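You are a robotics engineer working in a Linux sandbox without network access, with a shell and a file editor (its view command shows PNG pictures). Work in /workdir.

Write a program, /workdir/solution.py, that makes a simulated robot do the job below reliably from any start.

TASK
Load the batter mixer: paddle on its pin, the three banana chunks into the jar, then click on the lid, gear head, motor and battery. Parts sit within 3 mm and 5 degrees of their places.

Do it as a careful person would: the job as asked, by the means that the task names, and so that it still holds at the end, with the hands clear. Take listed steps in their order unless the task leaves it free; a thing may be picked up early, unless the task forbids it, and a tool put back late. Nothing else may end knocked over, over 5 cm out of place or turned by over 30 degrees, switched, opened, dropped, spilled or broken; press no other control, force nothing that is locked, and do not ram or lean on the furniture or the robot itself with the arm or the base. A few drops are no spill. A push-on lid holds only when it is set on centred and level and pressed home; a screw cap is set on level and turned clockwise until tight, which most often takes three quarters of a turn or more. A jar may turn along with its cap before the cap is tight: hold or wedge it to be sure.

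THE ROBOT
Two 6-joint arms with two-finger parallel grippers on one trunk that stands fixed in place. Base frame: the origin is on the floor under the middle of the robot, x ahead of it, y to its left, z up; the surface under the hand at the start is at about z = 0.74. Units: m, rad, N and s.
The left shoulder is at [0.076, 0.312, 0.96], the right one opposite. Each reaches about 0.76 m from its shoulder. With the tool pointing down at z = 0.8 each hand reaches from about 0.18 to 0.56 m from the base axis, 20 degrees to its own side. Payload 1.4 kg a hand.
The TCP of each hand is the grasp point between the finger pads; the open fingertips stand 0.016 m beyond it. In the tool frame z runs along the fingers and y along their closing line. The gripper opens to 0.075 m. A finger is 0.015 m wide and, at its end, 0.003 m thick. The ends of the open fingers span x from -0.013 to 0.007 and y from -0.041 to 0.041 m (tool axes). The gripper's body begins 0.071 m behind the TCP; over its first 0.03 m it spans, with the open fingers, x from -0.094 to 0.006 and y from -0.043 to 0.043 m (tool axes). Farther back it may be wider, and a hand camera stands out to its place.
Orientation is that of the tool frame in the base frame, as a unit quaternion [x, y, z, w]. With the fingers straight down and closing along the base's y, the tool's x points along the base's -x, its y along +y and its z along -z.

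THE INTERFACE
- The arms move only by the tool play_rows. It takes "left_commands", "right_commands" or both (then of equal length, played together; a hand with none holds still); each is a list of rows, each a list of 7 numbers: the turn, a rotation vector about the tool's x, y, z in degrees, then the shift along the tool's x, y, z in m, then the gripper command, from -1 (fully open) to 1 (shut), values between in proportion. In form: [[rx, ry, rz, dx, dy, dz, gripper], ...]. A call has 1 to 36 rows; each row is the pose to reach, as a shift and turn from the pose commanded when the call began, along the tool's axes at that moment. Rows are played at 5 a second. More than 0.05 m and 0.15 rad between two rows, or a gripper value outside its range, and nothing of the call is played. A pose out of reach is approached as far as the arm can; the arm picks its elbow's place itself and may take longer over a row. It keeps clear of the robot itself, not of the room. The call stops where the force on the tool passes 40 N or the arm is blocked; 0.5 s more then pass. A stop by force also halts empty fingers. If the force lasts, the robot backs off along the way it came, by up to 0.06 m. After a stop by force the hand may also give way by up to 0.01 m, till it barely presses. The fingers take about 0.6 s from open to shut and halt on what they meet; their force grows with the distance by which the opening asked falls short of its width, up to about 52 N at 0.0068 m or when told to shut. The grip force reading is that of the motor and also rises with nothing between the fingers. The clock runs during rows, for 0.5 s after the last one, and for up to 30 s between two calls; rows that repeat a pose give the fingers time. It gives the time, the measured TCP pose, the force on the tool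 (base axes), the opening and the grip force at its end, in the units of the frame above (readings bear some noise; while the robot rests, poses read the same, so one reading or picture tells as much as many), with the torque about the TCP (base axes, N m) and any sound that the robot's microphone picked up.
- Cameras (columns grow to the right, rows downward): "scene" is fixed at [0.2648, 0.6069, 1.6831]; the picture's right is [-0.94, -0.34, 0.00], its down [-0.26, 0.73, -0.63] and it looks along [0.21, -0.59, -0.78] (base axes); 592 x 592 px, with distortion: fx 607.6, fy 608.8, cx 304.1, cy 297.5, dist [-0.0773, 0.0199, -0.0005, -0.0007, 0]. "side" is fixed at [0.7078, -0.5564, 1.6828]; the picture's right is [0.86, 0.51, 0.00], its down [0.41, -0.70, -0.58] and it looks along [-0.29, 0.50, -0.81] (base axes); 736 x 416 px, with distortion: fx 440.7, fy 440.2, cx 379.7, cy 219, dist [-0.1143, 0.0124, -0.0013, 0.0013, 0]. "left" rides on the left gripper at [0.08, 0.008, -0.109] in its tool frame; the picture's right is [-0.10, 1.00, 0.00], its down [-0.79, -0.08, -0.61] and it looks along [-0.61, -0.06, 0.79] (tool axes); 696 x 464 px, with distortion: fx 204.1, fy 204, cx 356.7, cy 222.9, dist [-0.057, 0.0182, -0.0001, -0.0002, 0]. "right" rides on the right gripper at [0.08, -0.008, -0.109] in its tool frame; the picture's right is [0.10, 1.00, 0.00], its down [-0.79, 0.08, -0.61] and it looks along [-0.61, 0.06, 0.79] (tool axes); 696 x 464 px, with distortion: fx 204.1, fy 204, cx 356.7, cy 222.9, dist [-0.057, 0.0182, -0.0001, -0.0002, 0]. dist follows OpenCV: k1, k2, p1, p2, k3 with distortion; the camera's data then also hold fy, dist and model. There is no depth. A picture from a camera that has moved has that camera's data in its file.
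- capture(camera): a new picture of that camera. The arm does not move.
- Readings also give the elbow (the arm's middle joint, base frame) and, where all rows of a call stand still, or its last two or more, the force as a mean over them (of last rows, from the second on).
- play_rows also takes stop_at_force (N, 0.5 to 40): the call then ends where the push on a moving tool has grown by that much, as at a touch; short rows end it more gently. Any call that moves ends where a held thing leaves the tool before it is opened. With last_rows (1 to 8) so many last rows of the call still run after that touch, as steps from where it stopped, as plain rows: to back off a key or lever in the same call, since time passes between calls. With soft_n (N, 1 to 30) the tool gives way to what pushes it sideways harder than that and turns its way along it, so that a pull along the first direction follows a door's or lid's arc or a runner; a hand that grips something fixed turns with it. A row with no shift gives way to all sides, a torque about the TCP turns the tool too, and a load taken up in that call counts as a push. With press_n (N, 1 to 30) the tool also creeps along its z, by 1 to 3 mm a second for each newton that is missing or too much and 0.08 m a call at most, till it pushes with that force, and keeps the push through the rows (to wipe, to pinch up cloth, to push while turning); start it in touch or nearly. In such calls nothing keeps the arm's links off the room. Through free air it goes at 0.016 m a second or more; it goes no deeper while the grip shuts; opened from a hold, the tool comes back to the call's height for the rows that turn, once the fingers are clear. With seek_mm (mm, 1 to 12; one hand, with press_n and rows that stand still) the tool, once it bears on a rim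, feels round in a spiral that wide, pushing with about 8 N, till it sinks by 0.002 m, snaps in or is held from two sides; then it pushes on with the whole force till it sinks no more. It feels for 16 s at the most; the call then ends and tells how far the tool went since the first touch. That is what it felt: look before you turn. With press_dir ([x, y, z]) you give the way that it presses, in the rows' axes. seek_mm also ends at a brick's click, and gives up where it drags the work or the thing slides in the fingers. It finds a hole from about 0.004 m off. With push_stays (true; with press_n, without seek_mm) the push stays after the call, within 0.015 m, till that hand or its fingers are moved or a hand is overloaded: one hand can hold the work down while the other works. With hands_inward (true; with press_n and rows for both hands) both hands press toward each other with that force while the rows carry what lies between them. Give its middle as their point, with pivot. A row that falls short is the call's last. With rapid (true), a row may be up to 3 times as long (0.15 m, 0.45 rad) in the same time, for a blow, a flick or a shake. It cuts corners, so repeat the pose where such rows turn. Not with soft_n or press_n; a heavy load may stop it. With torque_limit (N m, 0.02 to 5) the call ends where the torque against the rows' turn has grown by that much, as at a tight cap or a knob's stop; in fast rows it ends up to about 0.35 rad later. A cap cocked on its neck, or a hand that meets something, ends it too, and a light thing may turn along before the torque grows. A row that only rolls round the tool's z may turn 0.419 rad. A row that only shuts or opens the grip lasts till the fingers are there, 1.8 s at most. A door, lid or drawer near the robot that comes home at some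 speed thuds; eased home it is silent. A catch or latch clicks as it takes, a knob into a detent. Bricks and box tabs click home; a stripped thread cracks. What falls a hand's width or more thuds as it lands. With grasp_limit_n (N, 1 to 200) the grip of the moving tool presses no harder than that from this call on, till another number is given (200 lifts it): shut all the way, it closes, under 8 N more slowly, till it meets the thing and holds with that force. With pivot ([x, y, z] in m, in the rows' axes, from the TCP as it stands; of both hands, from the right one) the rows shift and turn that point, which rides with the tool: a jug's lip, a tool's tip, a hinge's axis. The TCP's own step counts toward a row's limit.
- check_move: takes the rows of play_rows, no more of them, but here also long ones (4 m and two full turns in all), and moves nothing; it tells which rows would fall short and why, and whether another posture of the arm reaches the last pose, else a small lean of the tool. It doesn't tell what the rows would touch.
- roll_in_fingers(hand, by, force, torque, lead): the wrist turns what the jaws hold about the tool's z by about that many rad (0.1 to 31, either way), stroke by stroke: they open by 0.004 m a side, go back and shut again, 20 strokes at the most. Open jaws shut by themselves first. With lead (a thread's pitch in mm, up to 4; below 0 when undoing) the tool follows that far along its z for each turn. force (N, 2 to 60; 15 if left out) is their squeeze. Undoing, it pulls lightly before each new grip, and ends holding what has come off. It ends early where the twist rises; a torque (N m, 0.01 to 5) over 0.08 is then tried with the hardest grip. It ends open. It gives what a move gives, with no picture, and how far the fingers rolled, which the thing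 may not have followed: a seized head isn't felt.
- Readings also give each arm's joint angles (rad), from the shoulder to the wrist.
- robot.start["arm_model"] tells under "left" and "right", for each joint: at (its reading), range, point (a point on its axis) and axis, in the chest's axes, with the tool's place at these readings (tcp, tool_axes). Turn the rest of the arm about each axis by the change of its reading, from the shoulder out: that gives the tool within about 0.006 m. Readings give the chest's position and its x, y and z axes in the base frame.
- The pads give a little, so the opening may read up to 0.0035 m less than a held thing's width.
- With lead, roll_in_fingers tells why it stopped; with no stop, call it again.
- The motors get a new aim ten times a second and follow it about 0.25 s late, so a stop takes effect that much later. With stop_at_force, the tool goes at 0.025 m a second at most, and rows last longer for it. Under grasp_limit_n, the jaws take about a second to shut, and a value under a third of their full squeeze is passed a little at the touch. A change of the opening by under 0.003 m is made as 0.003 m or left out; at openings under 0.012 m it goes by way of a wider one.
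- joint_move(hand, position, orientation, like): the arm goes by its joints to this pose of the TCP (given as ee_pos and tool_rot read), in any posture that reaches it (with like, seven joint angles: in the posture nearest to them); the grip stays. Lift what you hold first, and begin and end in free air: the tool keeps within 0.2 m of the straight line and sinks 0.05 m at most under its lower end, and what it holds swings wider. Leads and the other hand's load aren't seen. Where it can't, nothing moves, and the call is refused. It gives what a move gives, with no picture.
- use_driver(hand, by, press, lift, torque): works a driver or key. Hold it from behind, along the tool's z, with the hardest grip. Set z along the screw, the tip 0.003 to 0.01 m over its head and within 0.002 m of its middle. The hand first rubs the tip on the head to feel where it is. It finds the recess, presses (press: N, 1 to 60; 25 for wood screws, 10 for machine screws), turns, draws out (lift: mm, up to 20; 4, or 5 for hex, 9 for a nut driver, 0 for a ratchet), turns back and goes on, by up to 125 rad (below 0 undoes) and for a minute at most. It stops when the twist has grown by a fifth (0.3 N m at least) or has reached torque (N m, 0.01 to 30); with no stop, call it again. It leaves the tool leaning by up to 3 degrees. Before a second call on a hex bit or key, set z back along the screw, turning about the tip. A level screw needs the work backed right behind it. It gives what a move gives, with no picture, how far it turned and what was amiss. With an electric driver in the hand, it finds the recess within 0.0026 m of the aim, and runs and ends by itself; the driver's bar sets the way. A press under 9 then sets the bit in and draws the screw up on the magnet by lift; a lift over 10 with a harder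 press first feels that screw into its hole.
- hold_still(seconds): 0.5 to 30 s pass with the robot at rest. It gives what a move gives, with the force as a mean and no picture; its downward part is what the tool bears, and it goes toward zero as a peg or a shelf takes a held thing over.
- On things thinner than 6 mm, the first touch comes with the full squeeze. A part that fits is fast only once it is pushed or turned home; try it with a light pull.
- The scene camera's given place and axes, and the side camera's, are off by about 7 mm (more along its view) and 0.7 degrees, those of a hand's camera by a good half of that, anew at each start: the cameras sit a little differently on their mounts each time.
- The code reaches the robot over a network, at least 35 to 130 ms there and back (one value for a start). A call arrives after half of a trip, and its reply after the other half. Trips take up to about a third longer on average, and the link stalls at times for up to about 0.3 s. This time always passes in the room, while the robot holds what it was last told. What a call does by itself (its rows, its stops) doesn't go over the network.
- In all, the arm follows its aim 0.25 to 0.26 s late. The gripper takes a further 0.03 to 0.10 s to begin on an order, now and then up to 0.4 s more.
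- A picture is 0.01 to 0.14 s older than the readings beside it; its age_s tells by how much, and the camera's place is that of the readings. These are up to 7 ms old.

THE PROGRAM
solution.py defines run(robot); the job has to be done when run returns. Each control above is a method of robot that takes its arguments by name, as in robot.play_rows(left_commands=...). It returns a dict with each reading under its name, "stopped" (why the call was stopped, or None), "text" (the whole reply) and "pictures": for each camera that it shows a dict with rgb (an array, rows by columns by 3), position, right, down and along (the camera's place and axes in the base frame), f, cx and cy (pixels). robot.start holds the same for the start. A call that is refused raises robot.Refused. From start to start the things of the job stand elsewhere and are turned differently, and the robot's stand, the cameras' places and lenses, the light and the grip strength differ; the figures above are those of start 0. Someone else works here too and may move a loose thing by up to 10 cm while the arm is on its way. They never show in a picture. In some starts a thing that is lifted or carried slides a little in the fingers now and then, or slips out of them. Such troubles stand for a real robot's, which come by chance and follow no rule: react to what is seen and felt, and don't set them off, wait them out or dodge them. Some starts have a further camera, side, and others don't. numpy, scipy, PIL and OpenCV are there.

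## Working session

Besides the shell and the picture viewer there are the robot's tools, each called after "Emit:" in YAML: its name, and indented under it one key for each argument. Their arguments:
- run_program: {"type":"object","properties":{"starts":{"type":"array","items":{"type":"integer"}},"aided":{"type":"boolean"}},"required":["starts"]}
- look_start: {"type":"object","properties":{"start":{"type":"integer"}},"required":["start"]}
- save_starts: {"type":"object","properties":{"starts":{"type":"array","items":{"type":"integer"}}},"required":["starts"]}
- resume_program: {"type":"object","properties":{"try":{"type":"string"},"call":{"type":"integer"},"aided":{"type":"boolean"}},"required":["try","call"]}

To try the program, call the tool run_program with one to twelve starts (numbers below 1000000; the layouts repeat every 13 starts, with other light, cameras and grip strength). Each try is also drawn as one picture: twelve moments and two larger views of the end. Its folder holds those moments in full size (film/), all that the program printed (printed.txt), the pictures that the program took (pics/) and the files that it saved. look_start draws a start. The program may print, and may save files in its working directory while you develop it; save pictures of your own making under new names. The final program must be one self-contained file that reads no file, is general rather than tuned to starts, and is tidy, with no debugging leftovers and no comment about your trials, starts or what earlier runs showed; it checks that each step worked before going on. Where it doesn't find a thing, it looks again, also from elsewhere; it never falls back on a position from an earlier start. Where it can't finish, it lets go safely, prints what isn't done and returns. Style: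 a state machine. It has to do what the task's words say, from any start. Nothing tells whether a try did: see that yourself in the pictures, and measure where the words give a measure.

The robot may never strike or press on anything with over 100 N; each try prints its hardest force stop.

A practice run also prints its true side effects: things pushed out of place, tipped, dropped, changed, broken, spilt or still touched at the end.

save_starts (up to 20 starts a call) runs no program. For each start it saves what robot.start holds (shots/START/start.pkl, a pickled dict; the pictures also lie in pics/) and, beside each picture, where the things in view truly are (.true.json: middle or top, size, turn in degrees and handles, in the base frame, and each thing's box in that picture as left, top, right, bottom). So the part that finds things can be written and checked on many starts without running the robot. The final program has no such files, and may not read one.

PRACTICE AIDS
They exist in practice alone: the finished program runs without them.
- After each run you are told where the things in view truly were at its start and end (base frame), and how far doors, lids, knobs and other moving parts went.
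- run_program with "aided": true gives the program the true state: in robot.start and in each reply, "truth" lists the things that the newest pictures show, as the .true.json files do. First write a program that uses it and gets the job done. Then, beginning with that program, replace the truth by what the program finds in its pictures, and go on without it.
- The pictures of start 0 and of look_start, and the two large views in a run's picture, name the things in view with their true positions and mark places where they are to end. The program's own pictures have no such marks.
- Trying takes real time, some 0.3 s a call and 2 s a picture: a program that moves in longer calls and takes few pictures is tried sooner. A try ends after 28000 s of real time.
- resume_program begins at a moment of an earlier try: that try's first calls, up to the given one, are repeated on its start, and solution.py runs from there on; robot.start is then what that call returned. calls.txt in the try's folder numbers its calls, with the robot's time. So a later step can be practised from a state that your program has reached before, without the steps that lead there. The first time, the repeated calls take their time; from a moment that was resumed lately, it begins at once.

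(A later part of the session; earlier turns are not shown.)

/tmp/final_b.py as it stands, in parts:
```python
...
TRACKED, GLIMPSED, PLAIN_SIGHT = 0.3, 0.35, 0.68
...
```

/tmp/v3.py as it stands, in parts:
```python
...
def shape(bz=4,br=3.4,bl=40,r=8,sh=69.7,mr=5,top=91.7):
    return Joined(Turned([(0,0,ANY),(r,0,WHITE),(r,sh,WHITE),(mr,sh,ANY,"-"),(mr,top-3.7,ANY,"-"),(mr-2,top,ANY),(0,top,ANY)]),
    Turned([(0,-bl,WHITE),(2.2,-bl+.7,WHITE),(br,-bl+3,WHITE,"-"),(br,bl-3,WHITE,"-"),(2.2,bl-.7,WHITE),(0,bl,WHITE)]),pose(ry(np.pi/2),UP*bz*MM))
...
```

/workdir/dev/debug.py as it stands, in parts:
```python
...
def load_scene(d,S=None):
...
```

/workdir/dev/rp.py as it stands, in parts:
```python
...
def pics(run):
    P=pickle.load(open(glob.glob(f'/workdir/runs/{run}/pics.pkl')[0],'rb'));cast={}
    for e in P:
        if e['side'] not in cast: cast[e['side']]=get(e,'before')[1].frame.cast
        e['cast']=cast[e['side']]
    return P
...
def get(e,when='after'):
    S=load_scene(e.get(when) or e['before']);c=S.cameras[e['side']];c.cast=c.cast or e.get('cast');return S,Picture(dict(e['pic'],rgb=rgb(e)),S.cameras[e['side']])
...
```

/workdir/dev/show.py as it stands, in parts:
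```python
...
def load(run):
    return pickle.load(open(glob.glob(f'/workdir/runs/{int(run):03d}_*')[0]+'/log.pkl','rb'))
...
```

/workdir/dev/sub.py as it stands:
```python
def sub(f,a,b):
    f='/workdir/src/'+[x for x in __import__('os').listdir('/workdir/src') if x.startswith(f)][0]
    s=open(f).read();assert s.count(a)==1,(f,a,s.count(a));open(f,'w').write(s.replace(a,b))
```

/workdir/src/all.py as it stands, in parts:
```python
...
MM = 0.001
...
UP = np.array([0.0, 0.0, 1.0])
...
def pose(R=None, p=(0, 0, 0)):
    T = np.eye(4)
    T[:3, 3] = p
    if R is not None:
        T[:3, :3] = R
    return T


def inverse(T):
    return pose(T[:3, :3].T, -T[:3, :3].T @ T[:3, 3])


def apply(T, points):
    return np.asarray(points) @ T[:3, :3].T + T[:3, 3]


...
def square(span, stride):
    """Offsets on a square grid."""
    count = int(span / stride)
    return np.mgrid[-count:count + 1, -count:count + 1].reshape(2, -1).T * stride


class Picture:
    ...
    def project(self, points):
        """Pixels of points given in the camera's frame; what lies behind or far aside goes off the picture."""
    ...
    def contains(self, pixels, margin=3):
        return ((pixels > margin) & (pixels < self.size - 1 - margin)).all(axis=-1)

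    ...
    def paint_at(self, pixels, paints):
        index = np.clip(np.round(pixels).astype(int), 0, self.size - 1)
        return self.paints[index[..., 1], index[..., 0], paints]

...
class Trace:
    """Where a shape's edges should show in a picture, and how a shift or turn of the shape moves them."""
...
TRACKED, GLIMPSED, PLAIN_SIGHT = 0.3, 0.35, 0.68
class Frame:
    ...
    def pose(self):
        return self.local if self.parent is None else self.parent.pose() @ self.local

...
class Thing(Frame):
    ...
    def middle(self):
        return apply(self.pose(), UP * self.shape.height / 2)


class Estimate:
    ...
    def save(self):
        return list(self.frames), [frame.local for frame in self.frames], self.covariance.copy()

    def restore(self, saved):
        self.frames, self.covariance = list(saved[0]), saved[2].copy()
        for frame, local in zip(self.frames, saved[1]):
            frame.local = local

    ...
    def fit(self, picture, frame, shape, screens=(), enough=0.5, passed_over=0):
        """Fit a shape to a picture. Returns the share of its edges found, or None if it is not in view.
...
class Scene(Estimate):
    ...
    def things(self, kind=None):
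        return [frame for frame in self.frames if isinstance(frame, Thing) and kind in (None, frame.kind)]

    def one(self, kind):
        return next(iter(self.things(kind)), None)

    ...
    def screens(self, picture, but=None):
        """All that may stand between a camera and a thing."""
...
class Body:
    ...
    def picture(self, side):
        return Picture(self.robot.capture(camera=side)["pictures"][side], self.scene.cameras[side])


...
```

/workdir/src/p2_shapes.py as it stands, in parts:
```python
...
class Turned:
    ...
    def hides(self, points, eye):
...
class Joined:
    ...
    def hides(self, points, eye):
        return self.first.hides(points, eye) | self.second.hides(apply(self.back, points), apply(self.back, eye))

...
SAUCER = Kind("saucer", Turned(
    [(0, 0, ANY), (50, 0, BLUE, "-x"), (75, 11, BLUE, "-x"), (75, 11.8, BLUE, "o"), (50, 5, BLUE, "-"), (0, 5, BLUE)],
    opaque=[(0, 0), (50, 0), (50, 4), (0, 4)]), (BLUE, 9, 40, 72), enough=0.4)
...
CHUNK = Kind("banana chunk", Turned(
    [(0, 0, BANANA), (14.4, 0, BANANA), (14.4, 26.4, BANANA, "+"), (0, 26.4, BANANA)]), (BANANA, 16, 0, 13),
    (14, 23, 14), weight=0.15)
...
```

```bash
cd /workdir; grep -n "find banana chunk [0-9]" runs/048_*/log.txt | awk '{print}' | cut -c1-170 | head -80; cat dev/rp.py | head -40; cat dev/ph.py
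```

```text
runs/048_start6099/log.txt:15:     find banana chunk 0.75 e[-3.   0.8  0.2] tl1/0
runs/048_start6099/log.txt:16:     find banana chunk 0.67 e[-2.8  1.2 -0.2] tl1/0
runs/048_start6099/log.txt:17:     find banana chunk 0.63 e[-2.2  0.9 -0.7] tl1/0
runs/048_start6099/log.txt:98:     find banana chunk 0.73 e[ 2.8  5.5 -0.9] tl0/0
runs/048_start6099/log.txt:125:     find banana chunk 0.74 e[ 3.3  5.2 -1.5] tl1/0
runs/048_start6099/log.txt:149:     find banana chunk 0.80 e[ 2.   4.8 -1.1] tl1/0
runs/048_start6099/log.txt:161:     find banana chunk 0.71 e[ 1.   3.9 -1.1] tl1/0
runs/048_start6099/log.txt:163:     find banana chunk 0.64 e[ 113.7 -166.6    0.3] tl36/0
runs/048_start6099/log.txt:165:     find banana chunk 0.67 e[ 110.  -159.1    2.1] tl36/0
runs/048_start6099/log.txt:173:     find banana chunk 0.60 e[121.  207.7 -16.2] tl12/2
runs/048_start6099/log.txt:176:     find banana chunk 0.57 e[-22.6 173.1 -29.2] tl90/2
runs/048_start6099/log.txt:181:     find banana chunk 0.93 e[ 117.3 -168.5   -1.4] tl36/0
runs/048_start6099/log.txt:188:     find banana chunk 0.74 e[ 2.7  5.1 -1.6] tl0/0
runs/048_start6099/log.txt:216:     find banana chunk 0.52 e[ 30.2 194.7 -22.9] tl36/23
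runs/048_start6099/log.txt:229:     find banana chunk 0.56 e[ 98.9 103.8 -41. ] tl90/23
runs/048_start6099/log.txt:241:     find banana chunk 0.61 e[ 61.5 121.8 -28.3] tl90/23
runs/048_start6099/log.txt:247:     find banana chunk 0.59 e[-37.3 153.2 -24.9] tl90/23
runs/048_start6099/log.txt:266:     find banana chunk 0.67 e[ 28.3 199.5 -24.2] tl34/23
runs/048_start6099/log.txt:267:     find banana chunk 0.52 e[ 59.7 179.5 -25.5] tl90/23
runs/048_start6099/log.txt:270:     find banana chunk 0.59 e[ 29.1 199.9 -25.5] tl30/23
runs/048_start6099/log.txt:277:     find banana chunk 0.56 e[ 98.9  -8.8 -37.3] tl90/23
runs/048_start6099/log.txt:280:     find banana chunk 0.51 e[ 83.1 129.2 -37.6] tl31/23
runs/048_start6099/log.txt:286:     find banana chunk 0.52 e[-163.1 -195.2  -36. ] tl90/90
runs/048_start6099/log.txt:294:     find banana chunk 0.58 e[ 59.4 120.6 -28.2] tl90/23
runs/048_start6099/log.txt:297:     find banana chunk 0.54 e[-31.6 197.5 -25.5] tl91/23
runs/048_start6099/log.txt:334:     find banana chunk 0.56 e[ 55.7 119.  -26.3] tl90/23
runs/048_start6099/log.txt:346:     find banana chunk 0.52 e[108.8 -54.2 -36.5] tl90/90
runs/048_start6099/log.txt:353:     find banana chunk 0.68 e[ 64.6 178.6 -51. ] tl36/23
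runs/048_start6099/log.txt:358:     find banana chunk 0.68 e[ 99.6 179.2 -12.6] tl57/23
runs/048_start6099/log.txt:364:     find banana chunk 0.61 e[119.9 193.4 -17. ] tl60/23
runs/048_start6099/log.txt:369:     find banana chunk 0.68 e[125.9 192.  -20.2] tl20/23
runs/048_start6099/log.txt:376:     find banana chunk 0.66 e[130.2 188.3 -23.2] tl23/23
runs/048_start6099/log.txt:392:     find banana chunk 0.64 e[130.3 184.2 -18.5] tl15/23
runs/048_start6099/log.txt:399:     find banana chunk 0.58 e[135.9 190.1 -25.4] tl14/23
runs/048_start6099/log.txt:404:     find banana chunk 0.59 e[127.2 192.3 -19.6] tl9/23
runs/048_start6099/log.txt:421:     find banana chunk 0.73 e[144.  183.3 -33.3] tl21/23
runs/048_start6099/log.txt:430:     find banana chunk 0.57 e[-14.1 114.1 -25.8] tl90/23
runs/048_start6099/log.txt:436:     find banana chunk 0.68 e[-15.  113.6 -26.3] tl90/23
runs/048_start6099/log.txt:439:     find banana chunk 0.63 e[-20.8 196.6 -21.5] tl47/23
runs/048_start6099/log.txt:455:     find banana chunk 0.58 e[ 40.5 102.3 -25.7] tl90/23
runs/048_start6099/log.txt:466:     find banana chunk 0.67 e[107.  -34.9 -38.3] tl35/90
runs/048_start6099/log.txt:470:     find banana chunk 0.60 e[  36.1 -223.   -21.7] tl90/90
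runs/048_start6099/log.txt:479:     find banana chunk 0.50 e[ 54.5 163.1 -28.1] tl33/23
runs/048_start6099/log.txt:483:     find banana chunk 0.74 e[-21.2 189.8 -24. ] tl90/23
runs/048_start6301/log.txt:14:     find banana chunk 0.81 e[-4.3  0.8  0.3] tl1/0
runs/048_start6301/log.txt:15:     find banana chunk 0.79 e[-3.7 -0.4 -0.4] tl0/0
runs/048_start6301/log.txt:16:     find banana chunk 0.77 e[-4.2  0.2  0.8] tl2/0
runs/048_start6301/log.txt:111:     find banana chunk 0.72 e[-5.3  4.   0.2] tl1/0
runs/048_start6301/log.txt:135:     find banana chunk 0.74 e[-4.1  5.2 -0.6] tl2/0
runs/048_start6301/log.txt:166:     find banana chunk 0.79 e[-4.3  5.3 -0.7] tl1/0
runs/048_start6301/log.txt:188:     find banana chunk 0.58 e[ 98.4 319.7 -26.5] tl36/2
runs/048_start6301/log.txt:191:     find banana chunk 0.63 e[ -34.3 -112.   -21. ] tl90/90
runs/048_start6301/log.txt:194:     find banana chunk 0.59 e[102.5 324.7 -32.5] tl35/2
runs/048_start6301/log.txt:198:     find banana chunk 0.69 e[  61.2 -104.1  -25.1] tl33/27
runs/048_start6301/log.txt:199:     find banana chunk 0.74 e[ 66.7 133.9 -22.7] tl33/27
runs/048_start6301/log.txt:200:     find banana chunk 0.52 e[ 67.6 -73.6 -27.4] tl34/27
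runs/048_start6301/log.txt:203:     find banana chunk 0.55 e[-17.5 381.  -24.5] tl91/2
runs/048_start6301/log.txt:218:     find banana chunk 0.58 e[ 80.9 154.6 -29.6] tl34/27
runs/048_start6301/log.txt:220:     find banana chunk 0.55 e[111.5 259.4 -28.6] tl43/2
runs/048_start6301/log.txt:226:     find banana chunk 0.65 e[101.2 296.7 -28.6] tl39/2
runs/048_start6301/log.txt:230:     find banana chunk 0.61 e[ 71.4 -87.2 -26.8] tl37/27
runs/048_start6301/log.txt:253:     find banana chunk 0.61 e[ 99.3 314.6 -28.9] tl36/2
runs/048_start6301/log.txt:263:     find banana chunk 0.59 e[ 93.2 327.1 -28. ] tl35/2
runs/048_start6301/log.txt:267:     find banana chunk 0.50 e[ 65.6 -96.7 -28.3] tl35/27
runs/048_start6301/log.txt:270:     find banana chunk 0.55 e[-13.9 380.  -23.7] tl90/2
runs/048_start6301/log.txt:286:     find banana chunk 0.50 e[ -38.5 -115.7  -18.2] tl15/90
runs/048_start6301/log.txt:289:     find banana chunk 0.62 e[ 96.2 263.5 -25.8] tl39/2
runs/048_start6301/log.txt:292:     find banana chunk 0.55 e[ -39.4 -113.3  -21.2] tl13/90
runs/048_start6301/log.txt:295:     find banana chunk 0.52 e[-17.4 381.9 -23.4] tl92/2
runs/048_start6301/log.txt:301:     find banana chunk 0.61 e[ 98.2 314.7 -29. ] tl36/2
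runs/048_start6301/log.txt:307:     find banana chunk 0.58 e[ 96.2 322.6 -29.6] tl35/2
runs/048_start6301/log.txt:311:     find banana chunk 0.71 e[ 73.4 145.1 -27.3] tl34/27
runs/048_start6301/log.txt:329:     find banana chunk 0.51 e[ 91.5  58.4 -24.1] tl90/27
runs/048_start6301/log.txt:333:     find banana chunk 0.59 e[ -38.6 -114.1  -16.9] tl14/90
runs/048_start6301/log.txt:336:     find banana chunk 0.63 e[ 96.8 264.7 -27.4] tl39/2
runs/048_start6301/log.txt:339:     find banana chunk 0.51 e[ -39.8 -114.2  -16.2] tl25/90
runs/048_start6301/log.txt:342:     find banana chunk 0.60 e[ 96.8 287.8 -24.8] tl38/2
runs/048_start6301/log.txt:351:     find banana chunk 0.55 e[154.8 188.4 -30.9] tl22/27
runs/048_start6301/log.txt:356:     find banana chunk 0.54 e[130.  192.7 -24.5] tl11/27
runs/048_start6301/log.txt:361:     find banana chunk 0.54 e[146.9 190.  -19.1] tl15/27
from lib import *
src=open('/workdir/dev/debug.py').read();exec(src[:src.index('def L(*a)')])
def pics(run):
    P=pickle.load(open(glob.glob(f'/workdir/runs/{run}/pics.pkl')[0],'rb'));cast={}
    for e in P:
        if e['side'] not in cast: cast[e['side']]=get(e,'before')[1].frame.cast
        e['cast']=cast[e['side']]
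    return P
def rgb(e): return cv2.imdecode(e['png'],1)
def get(e,when='after'):
    S=load_scene(e.get(when) or e['before']);c=S.cameras[e['side']];c.cast=c.cast or e.get('cast');return S,Picture(dict(e['pic'],rgb=rgb(e)),S.cameras[e['side']])
def drawn(e,sc=1,box=None,when='after',dots=True):
    S,p=get(e,when);tr=[Trace(p,t.shape,t.pose(),S.screens(p,t),4) for t in S.things() if t.kind is not PEG] if dots else []
    im=overlay(rgb(e),tr,sc,box)
    if S.board is not None and box is None:
        u=p.project(apply(inverse(p.frame.pose())@S.board,[(x*.12,y,0) for x in(1,-1) for y in np.linspace(-.43,.43,30)]+[(x,y*.43,0) for y in(1,-1) for x in np.linspace(-.12,.12,12)]))
        for v in u: cv2.circle(im,tuple((v*sc).astype(int).tolist()),1,(0,0,255),-1)
    return cv2.rotate(im,cv2.ROTATE_180)
if __name__=='__main__':
    a=sys.argv;ims=[];lab=[];sc=float(os.environ.get('SC',1));box=eval(os.environ.get('BOX','None'))
    for spec in a[1:]:
        run,idx=spec.split(':');P=pics(run)
        for i in eval('['+idx+']'): ims.append(drawn(P[i],sc,box,os.environ.get('WHEN','after'),not os.environ.get('RAW')));lab.append(f"{run} {i} {P[i]['state']} {P[i]['side']}")
    sheet(ims,cols=int(os.environ.get('COLS',2)),labels=lab)
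from rp import *
from multiprocessing import Pool
def job(f):
    run=f.split('/')[3];P=pics(run);a,b=P[-2:]
    if a['state']!='finish' or b['state']!='finish': return run+' -'
    S=load_scene(b.get('after') or b['before']);ps={}
    for e in (a,b):
        S.cameras[e['side']].cast=e['cast'];ps[e['side']]=Picture(dict(e['pic'],rgb=rgb(e)),S.cameras[e['side']])
    pp=[ps[s] for s in SIDES];S.find_board(pp);txt=f'{run} L{int(run.split("start")[1])%13} leaf {S.leaflet:.3f}'
    J=Job.__new__(Job);J.scene=S;J.fallen={PADDLE,CHUNK,LID,GEAR,MOTOR,BATTERY};J.phantoms=[];t0=time.time()
    for k in (PADDLE,CHUNK,MOTOR):
        sv=S.save();t=S.find(pp,k,J.may_lie(k),True)
        if t: txt+=f' {k.name} {t.best_fit:.2f} {(apply(inverse(S.board),t.middle())[:2]*100).round().astype(int)} z{(apply(t.pose(),t.shape.skin)[:,2].min()-BOARD_TOP)*1000:.0f}'
        S.restore(sv)
    return txt+f' {time.time()-t0:.0f}s'
if __name__=='__main__':
    cv2.setNumThreads(1)
    with Pool(2) as p:
        for o in p.imap(job,sorted(glob.glob('/workdir/runs/'+sys.argv[1]+'/pics.pkl'))): print(o,flush=True)
```

```bash
cd /workdir; sed -n 155,186p runs/048_start6099/log.txt | cut -c1-170; echo; sed -n 183,232p runs/048_start6301/log.txt | cut -c1-170; grep -n "def sheet" -A14 dev/lib.py
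```

```text
  !!  the banana chunk is not between the fingers
== recover banana chunk #126 t=176 real=271
  pic35 #129 left 
  pic36 #130 right 
     jar ok 0.51 e[-0.7  3.7  9.1] tl0/0 
     banana chunk FAIL 0.04 e[61.3  2.7 -1.2] tl1/0 
     find banana chunk 0.71 e[ 1.   3.9 -1.1] tl1/0
     board [0.523, -0.03] 1.4 table 0.034 leaflet 0.040 [([0.528, -0.033, 0.762], -89.0)]
     find banana chunk 0.64 e[ 113.7 -166.6    0.3] tl36/0
  pic37 #131 left 
     find banana chunk 0.67 e[ 110.  -159.1    2.1] tl36/0
     find banana chunk None
  pic38 #132 right 
     jar ok 0.50 e[0.2 2.2 9.1] tl0/0 
     find banana chunk None
  pic39 #134 left 
     jar ok 0.62 e[0.  2.6 9.1] tl0/0 
     banana chunk FAIL 0.14 e[ 107.2 -156.9    3.6] tl36/0 
     find banana chunk 0.60 e[121.  207.7 -16.2] tl12/2
  pic40 #137 right 
     jar ok 0.52 e[-0.5  2.5  9.1] tl0/0 
     find banana chunk 0.57 e[-22.6 173.1 -29.2] tl90/2
     banana chunk FAIL 0.51 e[-22.6 173.1 -29.2] tl90/2 
  pic41 #140 left 
     banana chunk FAIL 0.37 e[-3.   4.4  2.4] tl0/0 
     banana chunk FAIL 0.29 e[ 107.  -157.1    3.6] tl36/0 
     find banana chunk 0.93 e[ 117.3 -168.5   -1.4] tl36/0
== choose banana chunk #140 t=206 real=308
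== approach banana chunk #140 t=206 real=308
     pick left c0.0 th40 sk0 h23 staged=False q[  0.6  27.4 128.  -15.5  90.1   0.8]
  pic42 #143 left 
     jar ok 0.54 e[-0.5  3.2  8.9] tl0/0 

     settle 1 calls [-0.1  0.  -1.9] lag [ 0.1  0.   0.1 -1.5  0.1  0.1]
  pic43 #161 right 
== choose banana chunk #161 t=230 real=346
  pic44 #163 left 
     jar ok 0.64 e[-3.7  5.4  8.6] tl0/0 
     find banana chunk 0.58 e[ 98.4 319.7 -26.5] tl36/2
  pic45 #164 right 
     jar ok 0.57 e[-3.6  5.   8.6] tl0/0 
     find banana chunk 0.63 e[ -34.3 -112.   -21. ] tl90/90
  pic46 #166 left 
     jar ok 0.58 e[-2.9  4.3  8.6] tl0/0 
     find banana chunk 0.59 e[102.5 324.7 -32.5] tl35/2
  pic47 #170 right 
     jar ok 0.62 e[-3.9  3.9  8.6] tl0/0 
     gear head FAIL 0.33 e[-2.4  0.4 -2.8] tl0/0 
     find banana chunk 0.69 e[  61.2 -104.1  -25.1] tl33/27
     find banana chunk 0.74 e[ 66.7 133.9 -22.7] tl33/27
     find banana chunk 0.52 e[ 67.6 -73.6 -27.4] tl34/27
  pic48 #173 left 
     banana chunk FAIL 0.26 e[ 63.3 131.4 -20.6] tl33/27 
     find banana chunk 0.55 e[-17.5 381.  -24.5] tl91/2
  pic49 #176 right 
     banana chunk FAIL 0.02 e[  60.2 -105.2  -24.9] tl33/27 
     find banana chunk None
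  pic50 #179 left 
     jar ok 0.59 e[-6.   1.1  8.7] tl0/0 
     banana chunk FAIL 0.04 e[ 63.3 130.7 -20.8] tl33/27 
     find banana chunk None
  pic51 #182 right 
     jar ok 0.53 e[-5.9  1.3  8.7] tl0/0 
     lid FAIL 0.00 e[-6.8  1.3  0.4] tl0/0 
     find lid None
     find lid None
     banana chunk FAIL 0.08 e[  59.6 -106.1  -25. ] tl33/27 
     banana chunk FAIL 0.02 e[ 63.3 129.8 -21.1] tl33/27 
     find banana chunk 0.58 e[ 80.9 154.6 -29.6] tl34/27
  pic52 #185 left 
     find banana chunk 0.55 e[111.5 259.4 -28.6] tl43/2
  pic53 #188 right 
     jar ok 0.60 e[-6.5  0.2  8.7] tl0/0 
     find banana chunk None
  pic54 #191 left 
     jar ok 0.32 e[-6.4  0.3  8.7] tl0/0 
     find banana chunk 0.65 e[101.2 296.7 -28.6] tl39/2
  pic55 #194 right 
     jar ok 0.64 e[-6.3  0.9  8.7] tl0/0 
     banana chunk FAIL 0.12 e[  60.1 -105.1  -24.9] tl33/27 
     find banana chunk 0.61 e[ 71.4 -87.2 -26.8] tl37/27
     banana chunk FAIL 0.00 e[ 71.4 -87.2 -26.8] tl37/27 
  pic56 #197 left 
```

```bash
cd /workdir/dev; export OMP_NUM_THREADS=1; grep -n "sheet" -A10 lib.py | head -30; python3 rp.py 048_start6099:36,41 048_start6301:44,47; ls -la /tmp/*.png | tail -3
```

```text
6:from show import sheet,load,caps
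7-np.set_printoptions(precision=2,suppress=True,linewidth=170)
8-NAMES={'mixer jar':JAR,'mixing paddle':PADDLE,'banana chunk':CHUNK,'splash lid':LID,'gear head':GEAR,'motor unit':MOTOR,'battery pack':BATTERY,'banana saucer':SAUCER}
9-def true_pose(t):
10-    R=rz(t['yaw']*DEG)@ry(t['tilt']*DEG);p=np.array(t['centre'])-R[:,2]*t['size'][2]/2
11-    if t['tilt']==0: p[2]=t['foot_top_z'][0]
12-    return pose(R,p)
13-def things(i):
14-    th={}
15-    for f in glob.glob(f'/workdir/shots/{i}/pics/*.true.json'):
16-        for t in json.load(open(f))['things']: th[t['name'],tuple(t['centre'])]=t
-rw-r--r-- 1 agent agent 2770507 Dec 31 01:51 /tmp/m1.png
-rw-r--r-- 1 agent agent 1526611 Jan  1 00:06 /tmp/s.png
-rw-r--r-- 1 agent agent  707273 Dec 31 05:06 /tmp/s1.png
```

View /tmp/s.png

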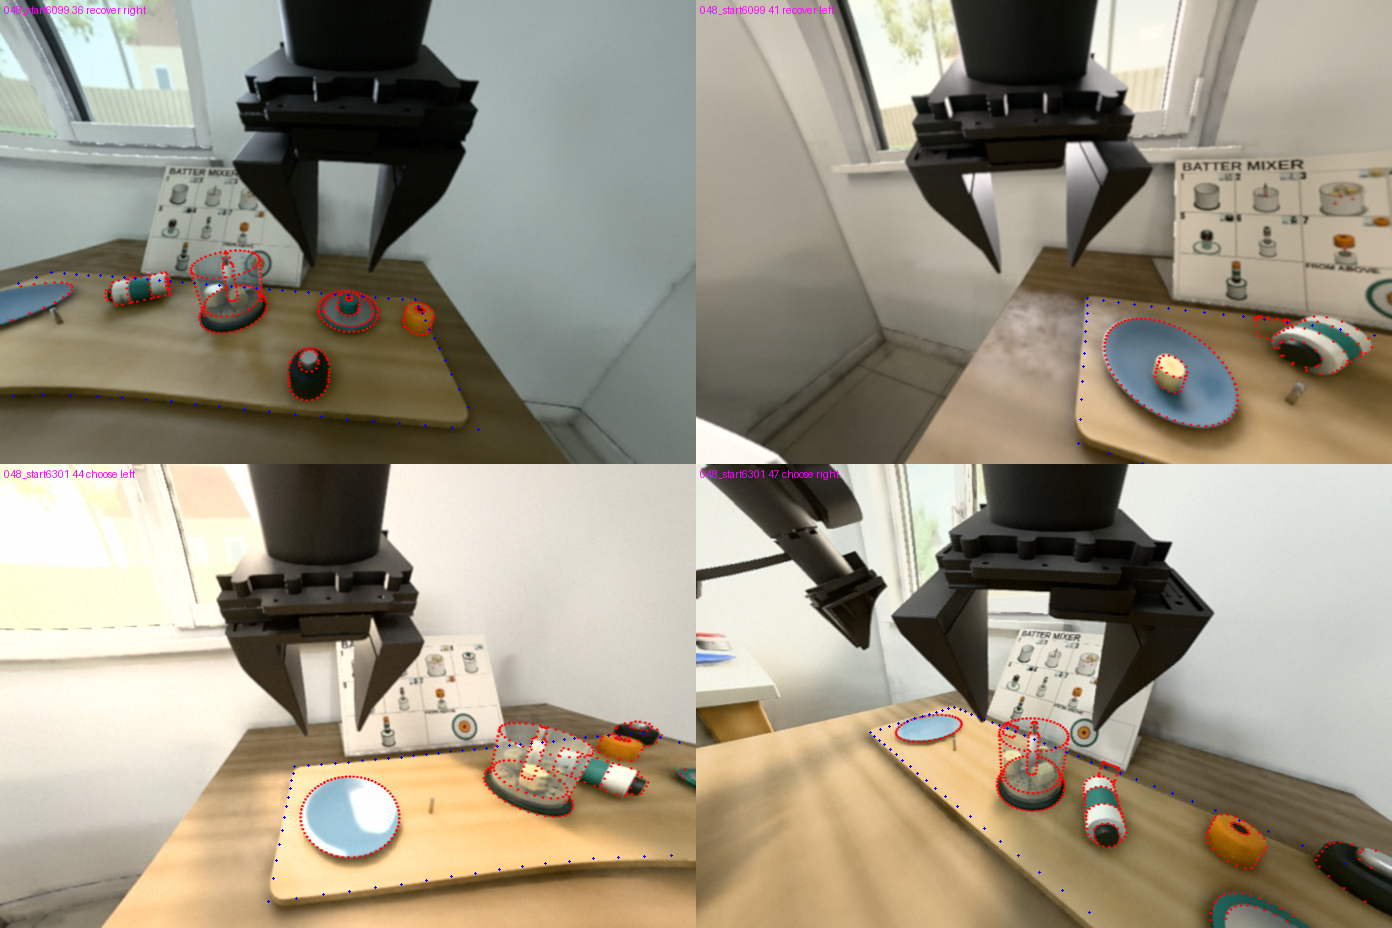

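```bash
cd /workdir/dev; export OMP_NUM_THREADS=1; grep -n "^CHUNK\|^PADDLE\|^MOTOR\|^BATTERY\|^LID\|^GEAR\|^JAR\|^SAUCER\|^Kind" -A2 ../src/p2_shapes.py; cat > ph2.py <<'EOF'
from rp import *
from multiprocessing import Pool
def feats(S,p,t):
    sc=S.screens(p,t);tr=Trace(p,t.shape,t.pose(),sc)
    if len(tr.pixels)<8: return None
    eye=p.frame.pose()[:3,3]
    pts=apply(t.pose(),UP*t.shape.height/2)+np.array([(x,y,z) for x in(-6,0,6) for y in(-6,0,6) for z in(-6,0,6)])*MM
    for s,pl in sc: pts=pts[~s.hides(apply(pl,pts),apply(pl,eye))]
    u=p.project(apply(inverse(p.frame.pose()),pts));u=u[p.contains(u)]
    inner=np.median(p.paint_at(u,t.kind.paint)) if len(u) else np.nan
    return tr.share,len(tr.pixels),len(u),inner
def job(f):
    run=f.split('/')[3];P=pics(run);out=[];seen=set()
    for i,e in enumerate(P):
        if e['state'] not in('survey','choose','approach','recover','stage') or not e['truth']: continue
        d=e.get('after') or e['before']
        if not any(x[1]=='banana chunk' for x in d['frames']): continue
        nxt=[k for k in range(i,len(P)) if P[k]['state']=='drop']
        S,p=get(e);true=[np.array(x['centre']) for x in e['truth'] if x['name']=='banana chunk']
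        old=load_scene(e['before']).things(CHUNK)
        for t in S.things(CHUNK):
            if t.parent is not None: continue
            if any(abs(o.best_fit-t.best_fit)<1e-9 for o in old): continue
            sv=S.save();q=S.fit(p,t,t.shape,S.screens(p,t),.45);S.restore(sv)
            if not q or q<.45: continue
            F=feats(S,p,t)
            if F is None: continue
            real=min([np.linalg.norm(t.middle()-c) for c in true]+[1])<.02
            sau=S.one(SAUCER);on=bool(sau) and np.linalg.norm((t.middle()-sau.middle())[:2])<.07
            out.append((run,i,real,on,q,*F))
    return out
if __name__=='__main__':
    cv2.setNumThreads(1);R=[]
    with Pool(2) as p:
        for o in p.imap(job,sorted(f for f in glob.glob('/workdir/runs/0[34]*/pics.pkl') if f.split('/')[3]>='030')): R+=o
    pickle.dump(R,open('/tmp/ph2.pkl','wb'))
    for name,sel in (('real on saucer',lambda r:r[2] and r[3]),('real off',lambda r:r[2] and not r[3]),('phantom',lambda r:not r[2])):
        A=np.array([r[4:] for r in R if sel(r)]);print(name,len(A))
        if len(A): print(np.nanpercentile(A,[0,1,5,25,50,75,95,100],axis=0).T)
EOF
time python3 ph2.py
```

```text
263:JAR = Kind("jar", Turned(
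264-    [(0, 0, ANY), (58.1, 0, DARK), (58.1, 4.2, DARK), (50.1, 7, ANY, "-"), (53.5, 101, ANY, "o"), (51, 101, ANY, "-"),
265-     (47.6, 24.7, ANY, "o"), (8, 24.7, ANY, "-"), (8, 26.4, ANY, "-"), (2.8, 26.4, ANY, "-"), (2.8, 65.5, ANY, "-"),
--
270:JAR_FILLING = Turned([(0, 0, ANY), (54, 0, ANY), (54, 75, ANY), (0, 75, ANY)])
271:SAUCER = Kind("saucer", Turned(
272-    [(0, 0, ANY), (50, 0, BLUE, "-x"), (75, 11, BLUE, "-x"), (75, 11.8, BLUE, "o"), (50, 5, BLUE, "-"), (0, 5, BLUE)],
273-    opaque=[(0, 0), (50, 0), (50, 4), (0, 4)]), (BLUE, 9, 40, 72), enough=0.4)
274:PADDLE = Kind("paddle", Joined(
275-    Turned([(0, 0, ANY), (8, 0, WHITE), (8, 69.5, WHITE), (5, 69.5, ANY, "-"), (5, 88, ANY, "-"), (3, 91.5, ANY),
276-            (0, 91.5, ANY)]),
--
280:CHUNK = Kind("banana chunk", Turned(
281-    [(0, 0, BANANA), (14.4, 0, BANANA), (14.4, 26.4, BANANA, "+"), (0, 26.4, BANANA)]), (BANANA, 16, 0, 13),
282-    (14, 23, 14), weight=0.15)
283:LID = Kind("lid", Turned(
284-    [(0, 0, ANY), (49, 0, TEAL, "-x"), (49, 6.7, TEAL, "-"), (56.8, 6.7, TEAL), (56.8, 11, TEAL), (48, 10.3, ANY),
285-     (20, 10.1, TEAL), (20, 33.2, TEAL), (6.1, 33.2, ANY, "o"), (6.1, 20, ANY, "-"), (0, 20, ANY)]),
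--
287:GEAR = Kind("gear head", Turned(
288-    [(0, 14.2, ANY), (20.5, 14.2, ANY, "-"), (20.5, 0, DARK, "-"), (25.8, 0, DARK), (25.8, 25.2, DARK),
289-     (23.5, 31.5, DARK), (11.9, 31.5, ANY), (11.9, 40, ANY), (9.8, 43.5, ANY), (0, 43.5, ANY)]),
--
291:MOTOR = Kind("motor", Turned(
292-    [(0, 12, ANY), (12.5, 12, ANY, "-"), (12.5, 0, ANY, "+"), (23.4, 0, ANY), (23.4, 23.4, TEAL), (23.4, 55.5, ANY),
293-     (23.4, 76.8, ANY), (21.3, 77.9, ANY), (14.8, 77.9, DARK), (14.8, 85.8, DARK), (12.1, 87.5, DARK),
--
296:BATTERY = Kind("battery", Turned(
297-    [(0, 10, ANY), (16, 10, ANY, "-"), (16, 0, ORANGE, "+"), (23.45, 0, ORANGE), (23.45, 31.3, ORANGE),
298-     (22.2, 34, ORANGE), (19.65, 36, ORANGE), (8.1, 36, ANY), (0, 36, ANY)]),
real on saucer 587
[[ 0.5  0.6  0.6  0.7  0.8  0.8  0.9  0.9]
 [ 0.4  0.7  0.8  1.   1.   1.   1.   1. ]
 [16.  17.  23.  41.  43.  70.  77.  91. ]
 [ 0.   0.   0.  27.  27.  27.  27.  27. ]
 [ 0.2  0.7  1.   1.3  1.6  1.7  1.8  1.8]]
real off 12
[[ 0.6  0.6  0.6  0.7  0.8  0.8  0.8  0.8]
 [ 0.9  0.9  0.9  1.   1.   1.   1.   1. ]
 [16.  16.4 18.2 32.  38.5 62.2 69.  69. ]
 [27.  27.  27.  27.  27.  27.  27.  27. ]
 [ 1.1  1.1  1.1  1.1  1.3  1.4  1.6  1.6]]
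phantom 86
[[ 0.5  0.5  0.5  0.6  0.7  0.8  0.8  0.9]
 [ 0.4  0.5  0.8  1.   1.   1.   1.   1. ]
 [17.  18.7 23.2 41.  49.5 70.8 76.8 81. ]
 [ 0.   0.  20.  27.  27.  27.  27.  27. ]
 [ 0.3  0.4  0.5  0.8  1.3  1.6  1.8  1.8]]
real	0m38.815s
user	1m9.858s
sys	0m5.479s
```

```bash
cd /workdir/dev; python3 - <<'EOF'
import pickle,numpy as np
R=pickle.load(open('/tmp/ph2.pkl','rb'))
print('not real, off saucer')
for r in R:
    if not r[2] and not r[3]: print(r[0],r[1],np.round(r[4:],2).tolist())
print('not real, on saucer',sorted(round(float(r[8]),2) for r in R if not r[2] and r[3])[:20])
print('real low')
for r in R:
    if r[2] and not r[8]>1.0 and r[7]>0: print(r[0],r[1],np.round(r[4:],2).tolist())
EOF
```

```text
not real, off saucer
041_start305 42 [0.54, 1.0, 39.0, 27.0, 0.4]
041_start305 44 [0.58, 1.0, 31.0, 27.0, 0.31]
041_start305 45 [0.47, 1.0, 23.0, 27.0, 0.39]
041_start305 46 [0.58, 1.0, 53.0, 27.0, 0.71]
048_start6099 35 [0.54, 0.79, 27.0, 23.0, 0.78]
048_start6099 37 [0.69, 0.79, 27.0, 23.0, 0.69]
048_start6099 41 [0.88, 0.55, 17.0, 0.0, nan]
048_start6099 48 [0.62, 0.76, 26.0, 23.0, 0.89]
048_start6099 50 [0.7, 0.76, 26.0, 23.0, 0.95]
048_start6099 64 [0.69, 0.79, 27.0, 23.0, 0.82]
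048_start6099 94 [0.68, 0.77, 24.0, 23.0, 0.73]
048_start6099 95 [0.69, 1.0, 54.0, 27.0, 0.77]
048_start6099 96 [0.62, 1.0, 59.0, 27.0, 0.84]
048_start6099 97 [0.68, 1.0, 71.0, 27.0, 0.88]
048_start6099 98 [0.66, 0.97, 68.0, 27.0, 0.96]
048_start6099 102 [0.68, 1.0, 70.0, 27.0, 0.76]
048_start6099 103 [0.57, 0.91, 69.0, 24.0, 0.88]
048_start6099 104 [0.6, 1.0, 76.0, 27.0, 0.87]
048_start6301 47 [0.67, 0.89, 32.0, 27.0, 0.64]
048_start6301 47 [0.57, 1.0, 28.0, 27.0, 0.82]
048_start6301 78 [0.48, 1.0, 20.0, 27.0, 0.8]
048_start6301 89 [0.54, 0.81, 46.0, 27.0, 0.5]
048_start6301 90 [0.55, 1.0, 81.0, 27.0, 0.43]
048_start6301 91 [0.55, 1.0, 68.0, 27.0, 0.63]
048_start6301 92 [0.63, 1.0, 71.0, 27.0, 0.56]
048_start6301 106 [0.74, 0.86, 24.0, 12.0, 0.78]
048_start6301 107 [0.61, 1.0, 55.0, 27.0, 0.7]
048_start6301 107 [0.53, 1.0, 77.0, 27.0, 0.74]
048_start6301 108 [0.58, 1.0, 58.0, 27.0, 0.66]
048_start6301 108 [0.52, 1.0, 71.0, 27.0, 0.74]
048_start6301 119 [0.71, 0.4, 19.0, 0.0, nan]
048_start6329 99 [0.69, 0.66, 23.0, 18.0, 0.91]
not real, on saucer [0.53, 0.7, 0.79, 0.83, 0.95, 1.07, 1.13, 1.14, 1.17, 1.27, 1.31, 1.34, 1.35, 1.35, 1.36, 1.37, 1.4, 1.43, 1.43, 1.43]
real low
033_start12 0 [0.74, 1.0, 42.0, 27.0, 0.85]
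033_start12 0 [0.71, 1.0, 43.0, 27.0, 0.59]
037_start207 0 [0.69, 1.0, 43.0, 27.0, 0.83]
037_start207 0 [0.65, 1.0, 42.0, 27.0, 0.73]
037_start209 0 [0.81, 1.0, 43.0, 27.0, 0.9]
037_start209 0 [0.75, 1.0, 43.0, 27.0, 0.88]
037_start25 0 [0.63, 1.0, 43.0, 27.0, 0.8]
038_start261 0 [0.76, 1.0, 42.0, 27.0, 0.98]
038_start264 0 [0.77, 1.0, 42.0, 27.0, 0.81]
038_start267 0 [0.79, 1.0, 42.0, 27.0, 0.96]
038_start267 0 [0.68, 1.0, 43.0, 27.0, 0.71]
038_start269 0 [0.82, 1.0, 43.0, 27.0, 0.91]
038_start271 0 [0.8, 1.0, 43.0, 27.0, 0.62]
038_start271 53 [0.64, 0.51, 22.0, 24.0, 0.21]
041_start300 0 [0.69, 1.0, 43.0, 27.0, 0.71]
041_start300 21 [0.76, 1.0, 68.0, 27.0, 0.99]
041_start300 21 [0.81, 1.0, 66.0, 27.0, 0.97]
041_start305 38 [0.47, 1.0, 35.0, 27.0, 0.9]
042_start405 0 [0.82, 1.0, 43.0, 27.0, 0.76]
042_start413 0 [0.62, 1.0, 41.0, 27.0, 0.89]
042_start415 0 [0.78, 1.0, 43.0, 27.0, 0.95]
044_start5228 0 [0.82, 1.0, 42.0, 27.0, 0.95]
046_start506 0 [0.71, 1.0, 43.0, 27.0, 0.69]
046_start506 0 [0.7, 1.0, 42.0, 27.0, 0.87]
046_start508 0 [0.64, 1.0, 42.0, 27.0, 0.57]
046_start511 0 [0.8, 1.0, 43.0, 27.0, 0.7]
```

```bash
cd /workdir/dev; export OMP_NUM_THREADS=1; cat > /tmp/ed2.py <<'EOF'
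from sub import sub
sub('p3','''    def colours_along(self, board, strip):''','''    def paint_on(self, thing):
        """How strongly a thing's own paint shows where its middle is."""
        points = thing.middle() + np.pad(square(6, 3), ((0, 0), (0, 1))) * MM
        pixels = self.project(apply(inverse(self.frame.pose()), points))
        return np.median(self.paint_at(pixels, thing.kind.paint) * self.contains(pixels))

    def colours_along(self, board, strip):''')
sub('p6','''                if kind in self.fallen and thing.best_fit < PLAIN_SIGHT and not self.searched_in_vain:
''','''                pale = kind is CHUNK and max(picture.paint_on(thing) for picture in pictures) < 1
                if kind in self.fallen and (pale or thing.best_fit < PLAIN_SIGHT) and not self.searched_in_vain:
''')
EOF
PYTHONPATH=. python3 /tmp/ed2.py; sed -i 's/    return tr.share,len(tr.pixels),len(u),inner/    return tr.share,len(tr.pixels),len(u),p.paint_on(t)/' ph2.py; head -5 lib.py; python3 ph2.py; python3 - <<'EOF'
import pickle,numpy as np
R=pickle.load(open('/tmp/ph2.pkl','rb'))
print('phantoms',sorted(round(float(r[8]),2) for r in R if not r[2] and not r[3]))
print('real off',sorted(round(float(r[8]),2) for r in R if r[2] and not r[3]))
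a=np.array([r[8] for r in R if r[2] and r[1]>1]);print('real, later views',len(a),np.mean(a>=1))
a=np.array([r[8] for r in R if r[2] and r[1]<=1]);print('real, first views',len(a),np.mean(a>=1))
EOF
```

```text
import sys,os,glob,pickle,json,time
import numpy as np
def source(upto=99): return ''.join(open(f).read() for f in sorted(glob.glob(os.environ.get('SRC','/workdir/src')+'/p[0-9]*.py')) if int(os.path.basename(f)[1])<=upto)
exec(compile(source(),'/workdir/src/all.py','exec'))
open('/workdir/src/all.py','w').write(source())
real on saucer 587
[[ 0.5  0.6  0.6  0.7  0.8  0.8  0.9  0.9]
 [ 0.4  0.7  0.8  1.   1.   1.   1.   1. ]
 [16.  17.  23.  41.  43.  70.  77.  91. ]
 [ 0.   0.   0.  27.  27.  27.  27.  27. ]
 [ 0.2  0.7  1.   1.3  1.6  1.8  1.8  1.8]]
real off 12
[[ 0.6  0.6  0.6  0.7  0.8  0.8  0.8  0.8]
 [ 0.9  0.9  0.9  1.   1.   1.   1.   1. ]
 [16.  16.4 18.2 32.  38.5 62.2 69.  69. ]
 [27.  27.  27.  27.  27.  27.  27.  27. ]
 [ 1.   1.   1.   1.1  1.3  1.4  1.6  1.6]]
phantom 86
[[ 0.5  0.5  0.5  0.6  0.7  0.8  0.8  0.9]
 [ 0.4  0.5  0.8  1.   1.   1.   1.   1. ]
 [17.  18.7 23.2 41.  49.5 70.8 76.8 81. ]
 [ 0.   0.  20.  27.  27.  27.  27.  27. ]
 [ 0.1  0.3  0.5  0.8  1.4  1.7  1.8  1.8]]
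phantoms [0.11, 0.32, 0.41, 0.42, 0.45, 0.46, 0.6, 0.6, 0.64, 0.65, 0.68, 0.68, 0.68, 0.7, 0.74, 0.74, 0.77, 0.78, 0.8, 0.8, 0.82, 0.83, 0.83, 0.84, 0.87, 0.87, 0.89, 0.9, 0.91, 0.92, 0.93, 1.06]
real off [0.98, 1.04, 1.05, 1.07, 1.2, 1.33, 1.34, 1.35, 1.37, 1.42, 1.53, 1.62]
real, later views 320 0.990625
real, first views 279 0.910394265232975
```

```bash
cd /workdir/dev; cat > /tmp/ed3.py <<'EOF'
from sub import sub
sub('p6','''for picture in pictures) < 1
''','''for picture in pictures) < FULL_PAINT
''')
sub('p3','''TRACKED, GLIMPSED, PLAIN_SIGHT = 0.3, 0.35, 0.68''','''TRACKED, GLIMPSED, PLAIN_SIGHT, FULL_PAINT = 0.3, 0.35, 0.68, 0.95''')
EOF
PYTHONPATH=. python3 /tmp/ed3.py; cd ..; cat src/p[0-9]*.py > solution.py; cp solution.py /tmp/final_c.py; python3 -m py_compile solution.py; awk 'length>120' solution.py | wc -l; diff /tmp/final_b.py solution.py
```

```text
0
551a552,557
>     def paint_on(self, thing):
>         """How strongly a thing's own paint shows where its middle is."""
>         points = thing.middle() + np.pad(square(6, 3), ((0, 0), (0, 1))) * MM
>         pixels = self.project(apply(inverse(self.frame.pose()), points))
>         return np.median(self.paint_at(pixels, thing.kind.paint) * self.contains(pixels))
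> 
645c651
< TRACKED, GLIMPSED, PLAIN_SIGHT = 0.3, 0.35, 0.68
---
> TRACKED, GLIMPSED, PLAIN_SIGHT, FULL_PAINT = 0.3, 0.35, 0.68, 0.95
1694c1700
< JAR_INSIDE = np.array([(x, y, 42 * MM) for x, y in square(46 * MM, 3 * MM) if np.hypot(x, y) < 46 * MM])
---
> JAR_INSIDE = np.array([(x, y, z) for z in (42, 50) for x, y in square(46, 3) if np.hypot(x, y) < 46]) * MM
1805c1811
<         """Give a sighting up; after a faint one, the thing is looked for elsewhere first."""
---
>         """Give a sighting up; after a faint one or several setbacks, the thing is looked for elsewhere first."""
1807c1813
<         if thing.best_fit < PLAIN_SIGHT:
---
>         if thing.best_fit < PLAIN_SIGHT or self.setbacks > 2:
1821c1827,1828
<                 if kind in self.fallen and thing.best_fit < PLAIN_SIGHT and not self.searched_in_vain:
---
>                 pale = kind is CHUNK and max(picture.paint_on(thing) for picture in pictures) < FULL_PAINT
>                 if kind in self.fallen and (pale or thing.best_fit < PLAIN_SIGHT) and not self.searched_in_vain:
2012a2020,2022
>         if kind is CHUNK and self.steps.count(CHUNK) <= self.unproven and self.setbacks > 2:
>             for lookalike in self.loose(CHUNK):
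>                 self.dismiss(lookalike)
2015c2025
<                 print("A chunk that went down over the jar lies nowhere outside it.")
---
>                 print("A chunk went down over the jar, and none is to be had outside it.")
2120c2130
<         if np.mean(abs(change - np.median(change)) > 0.1) > 0.05:
---
>         if np.mean(abs(change - np.median(change)) > 0.15) > 0.015:
```

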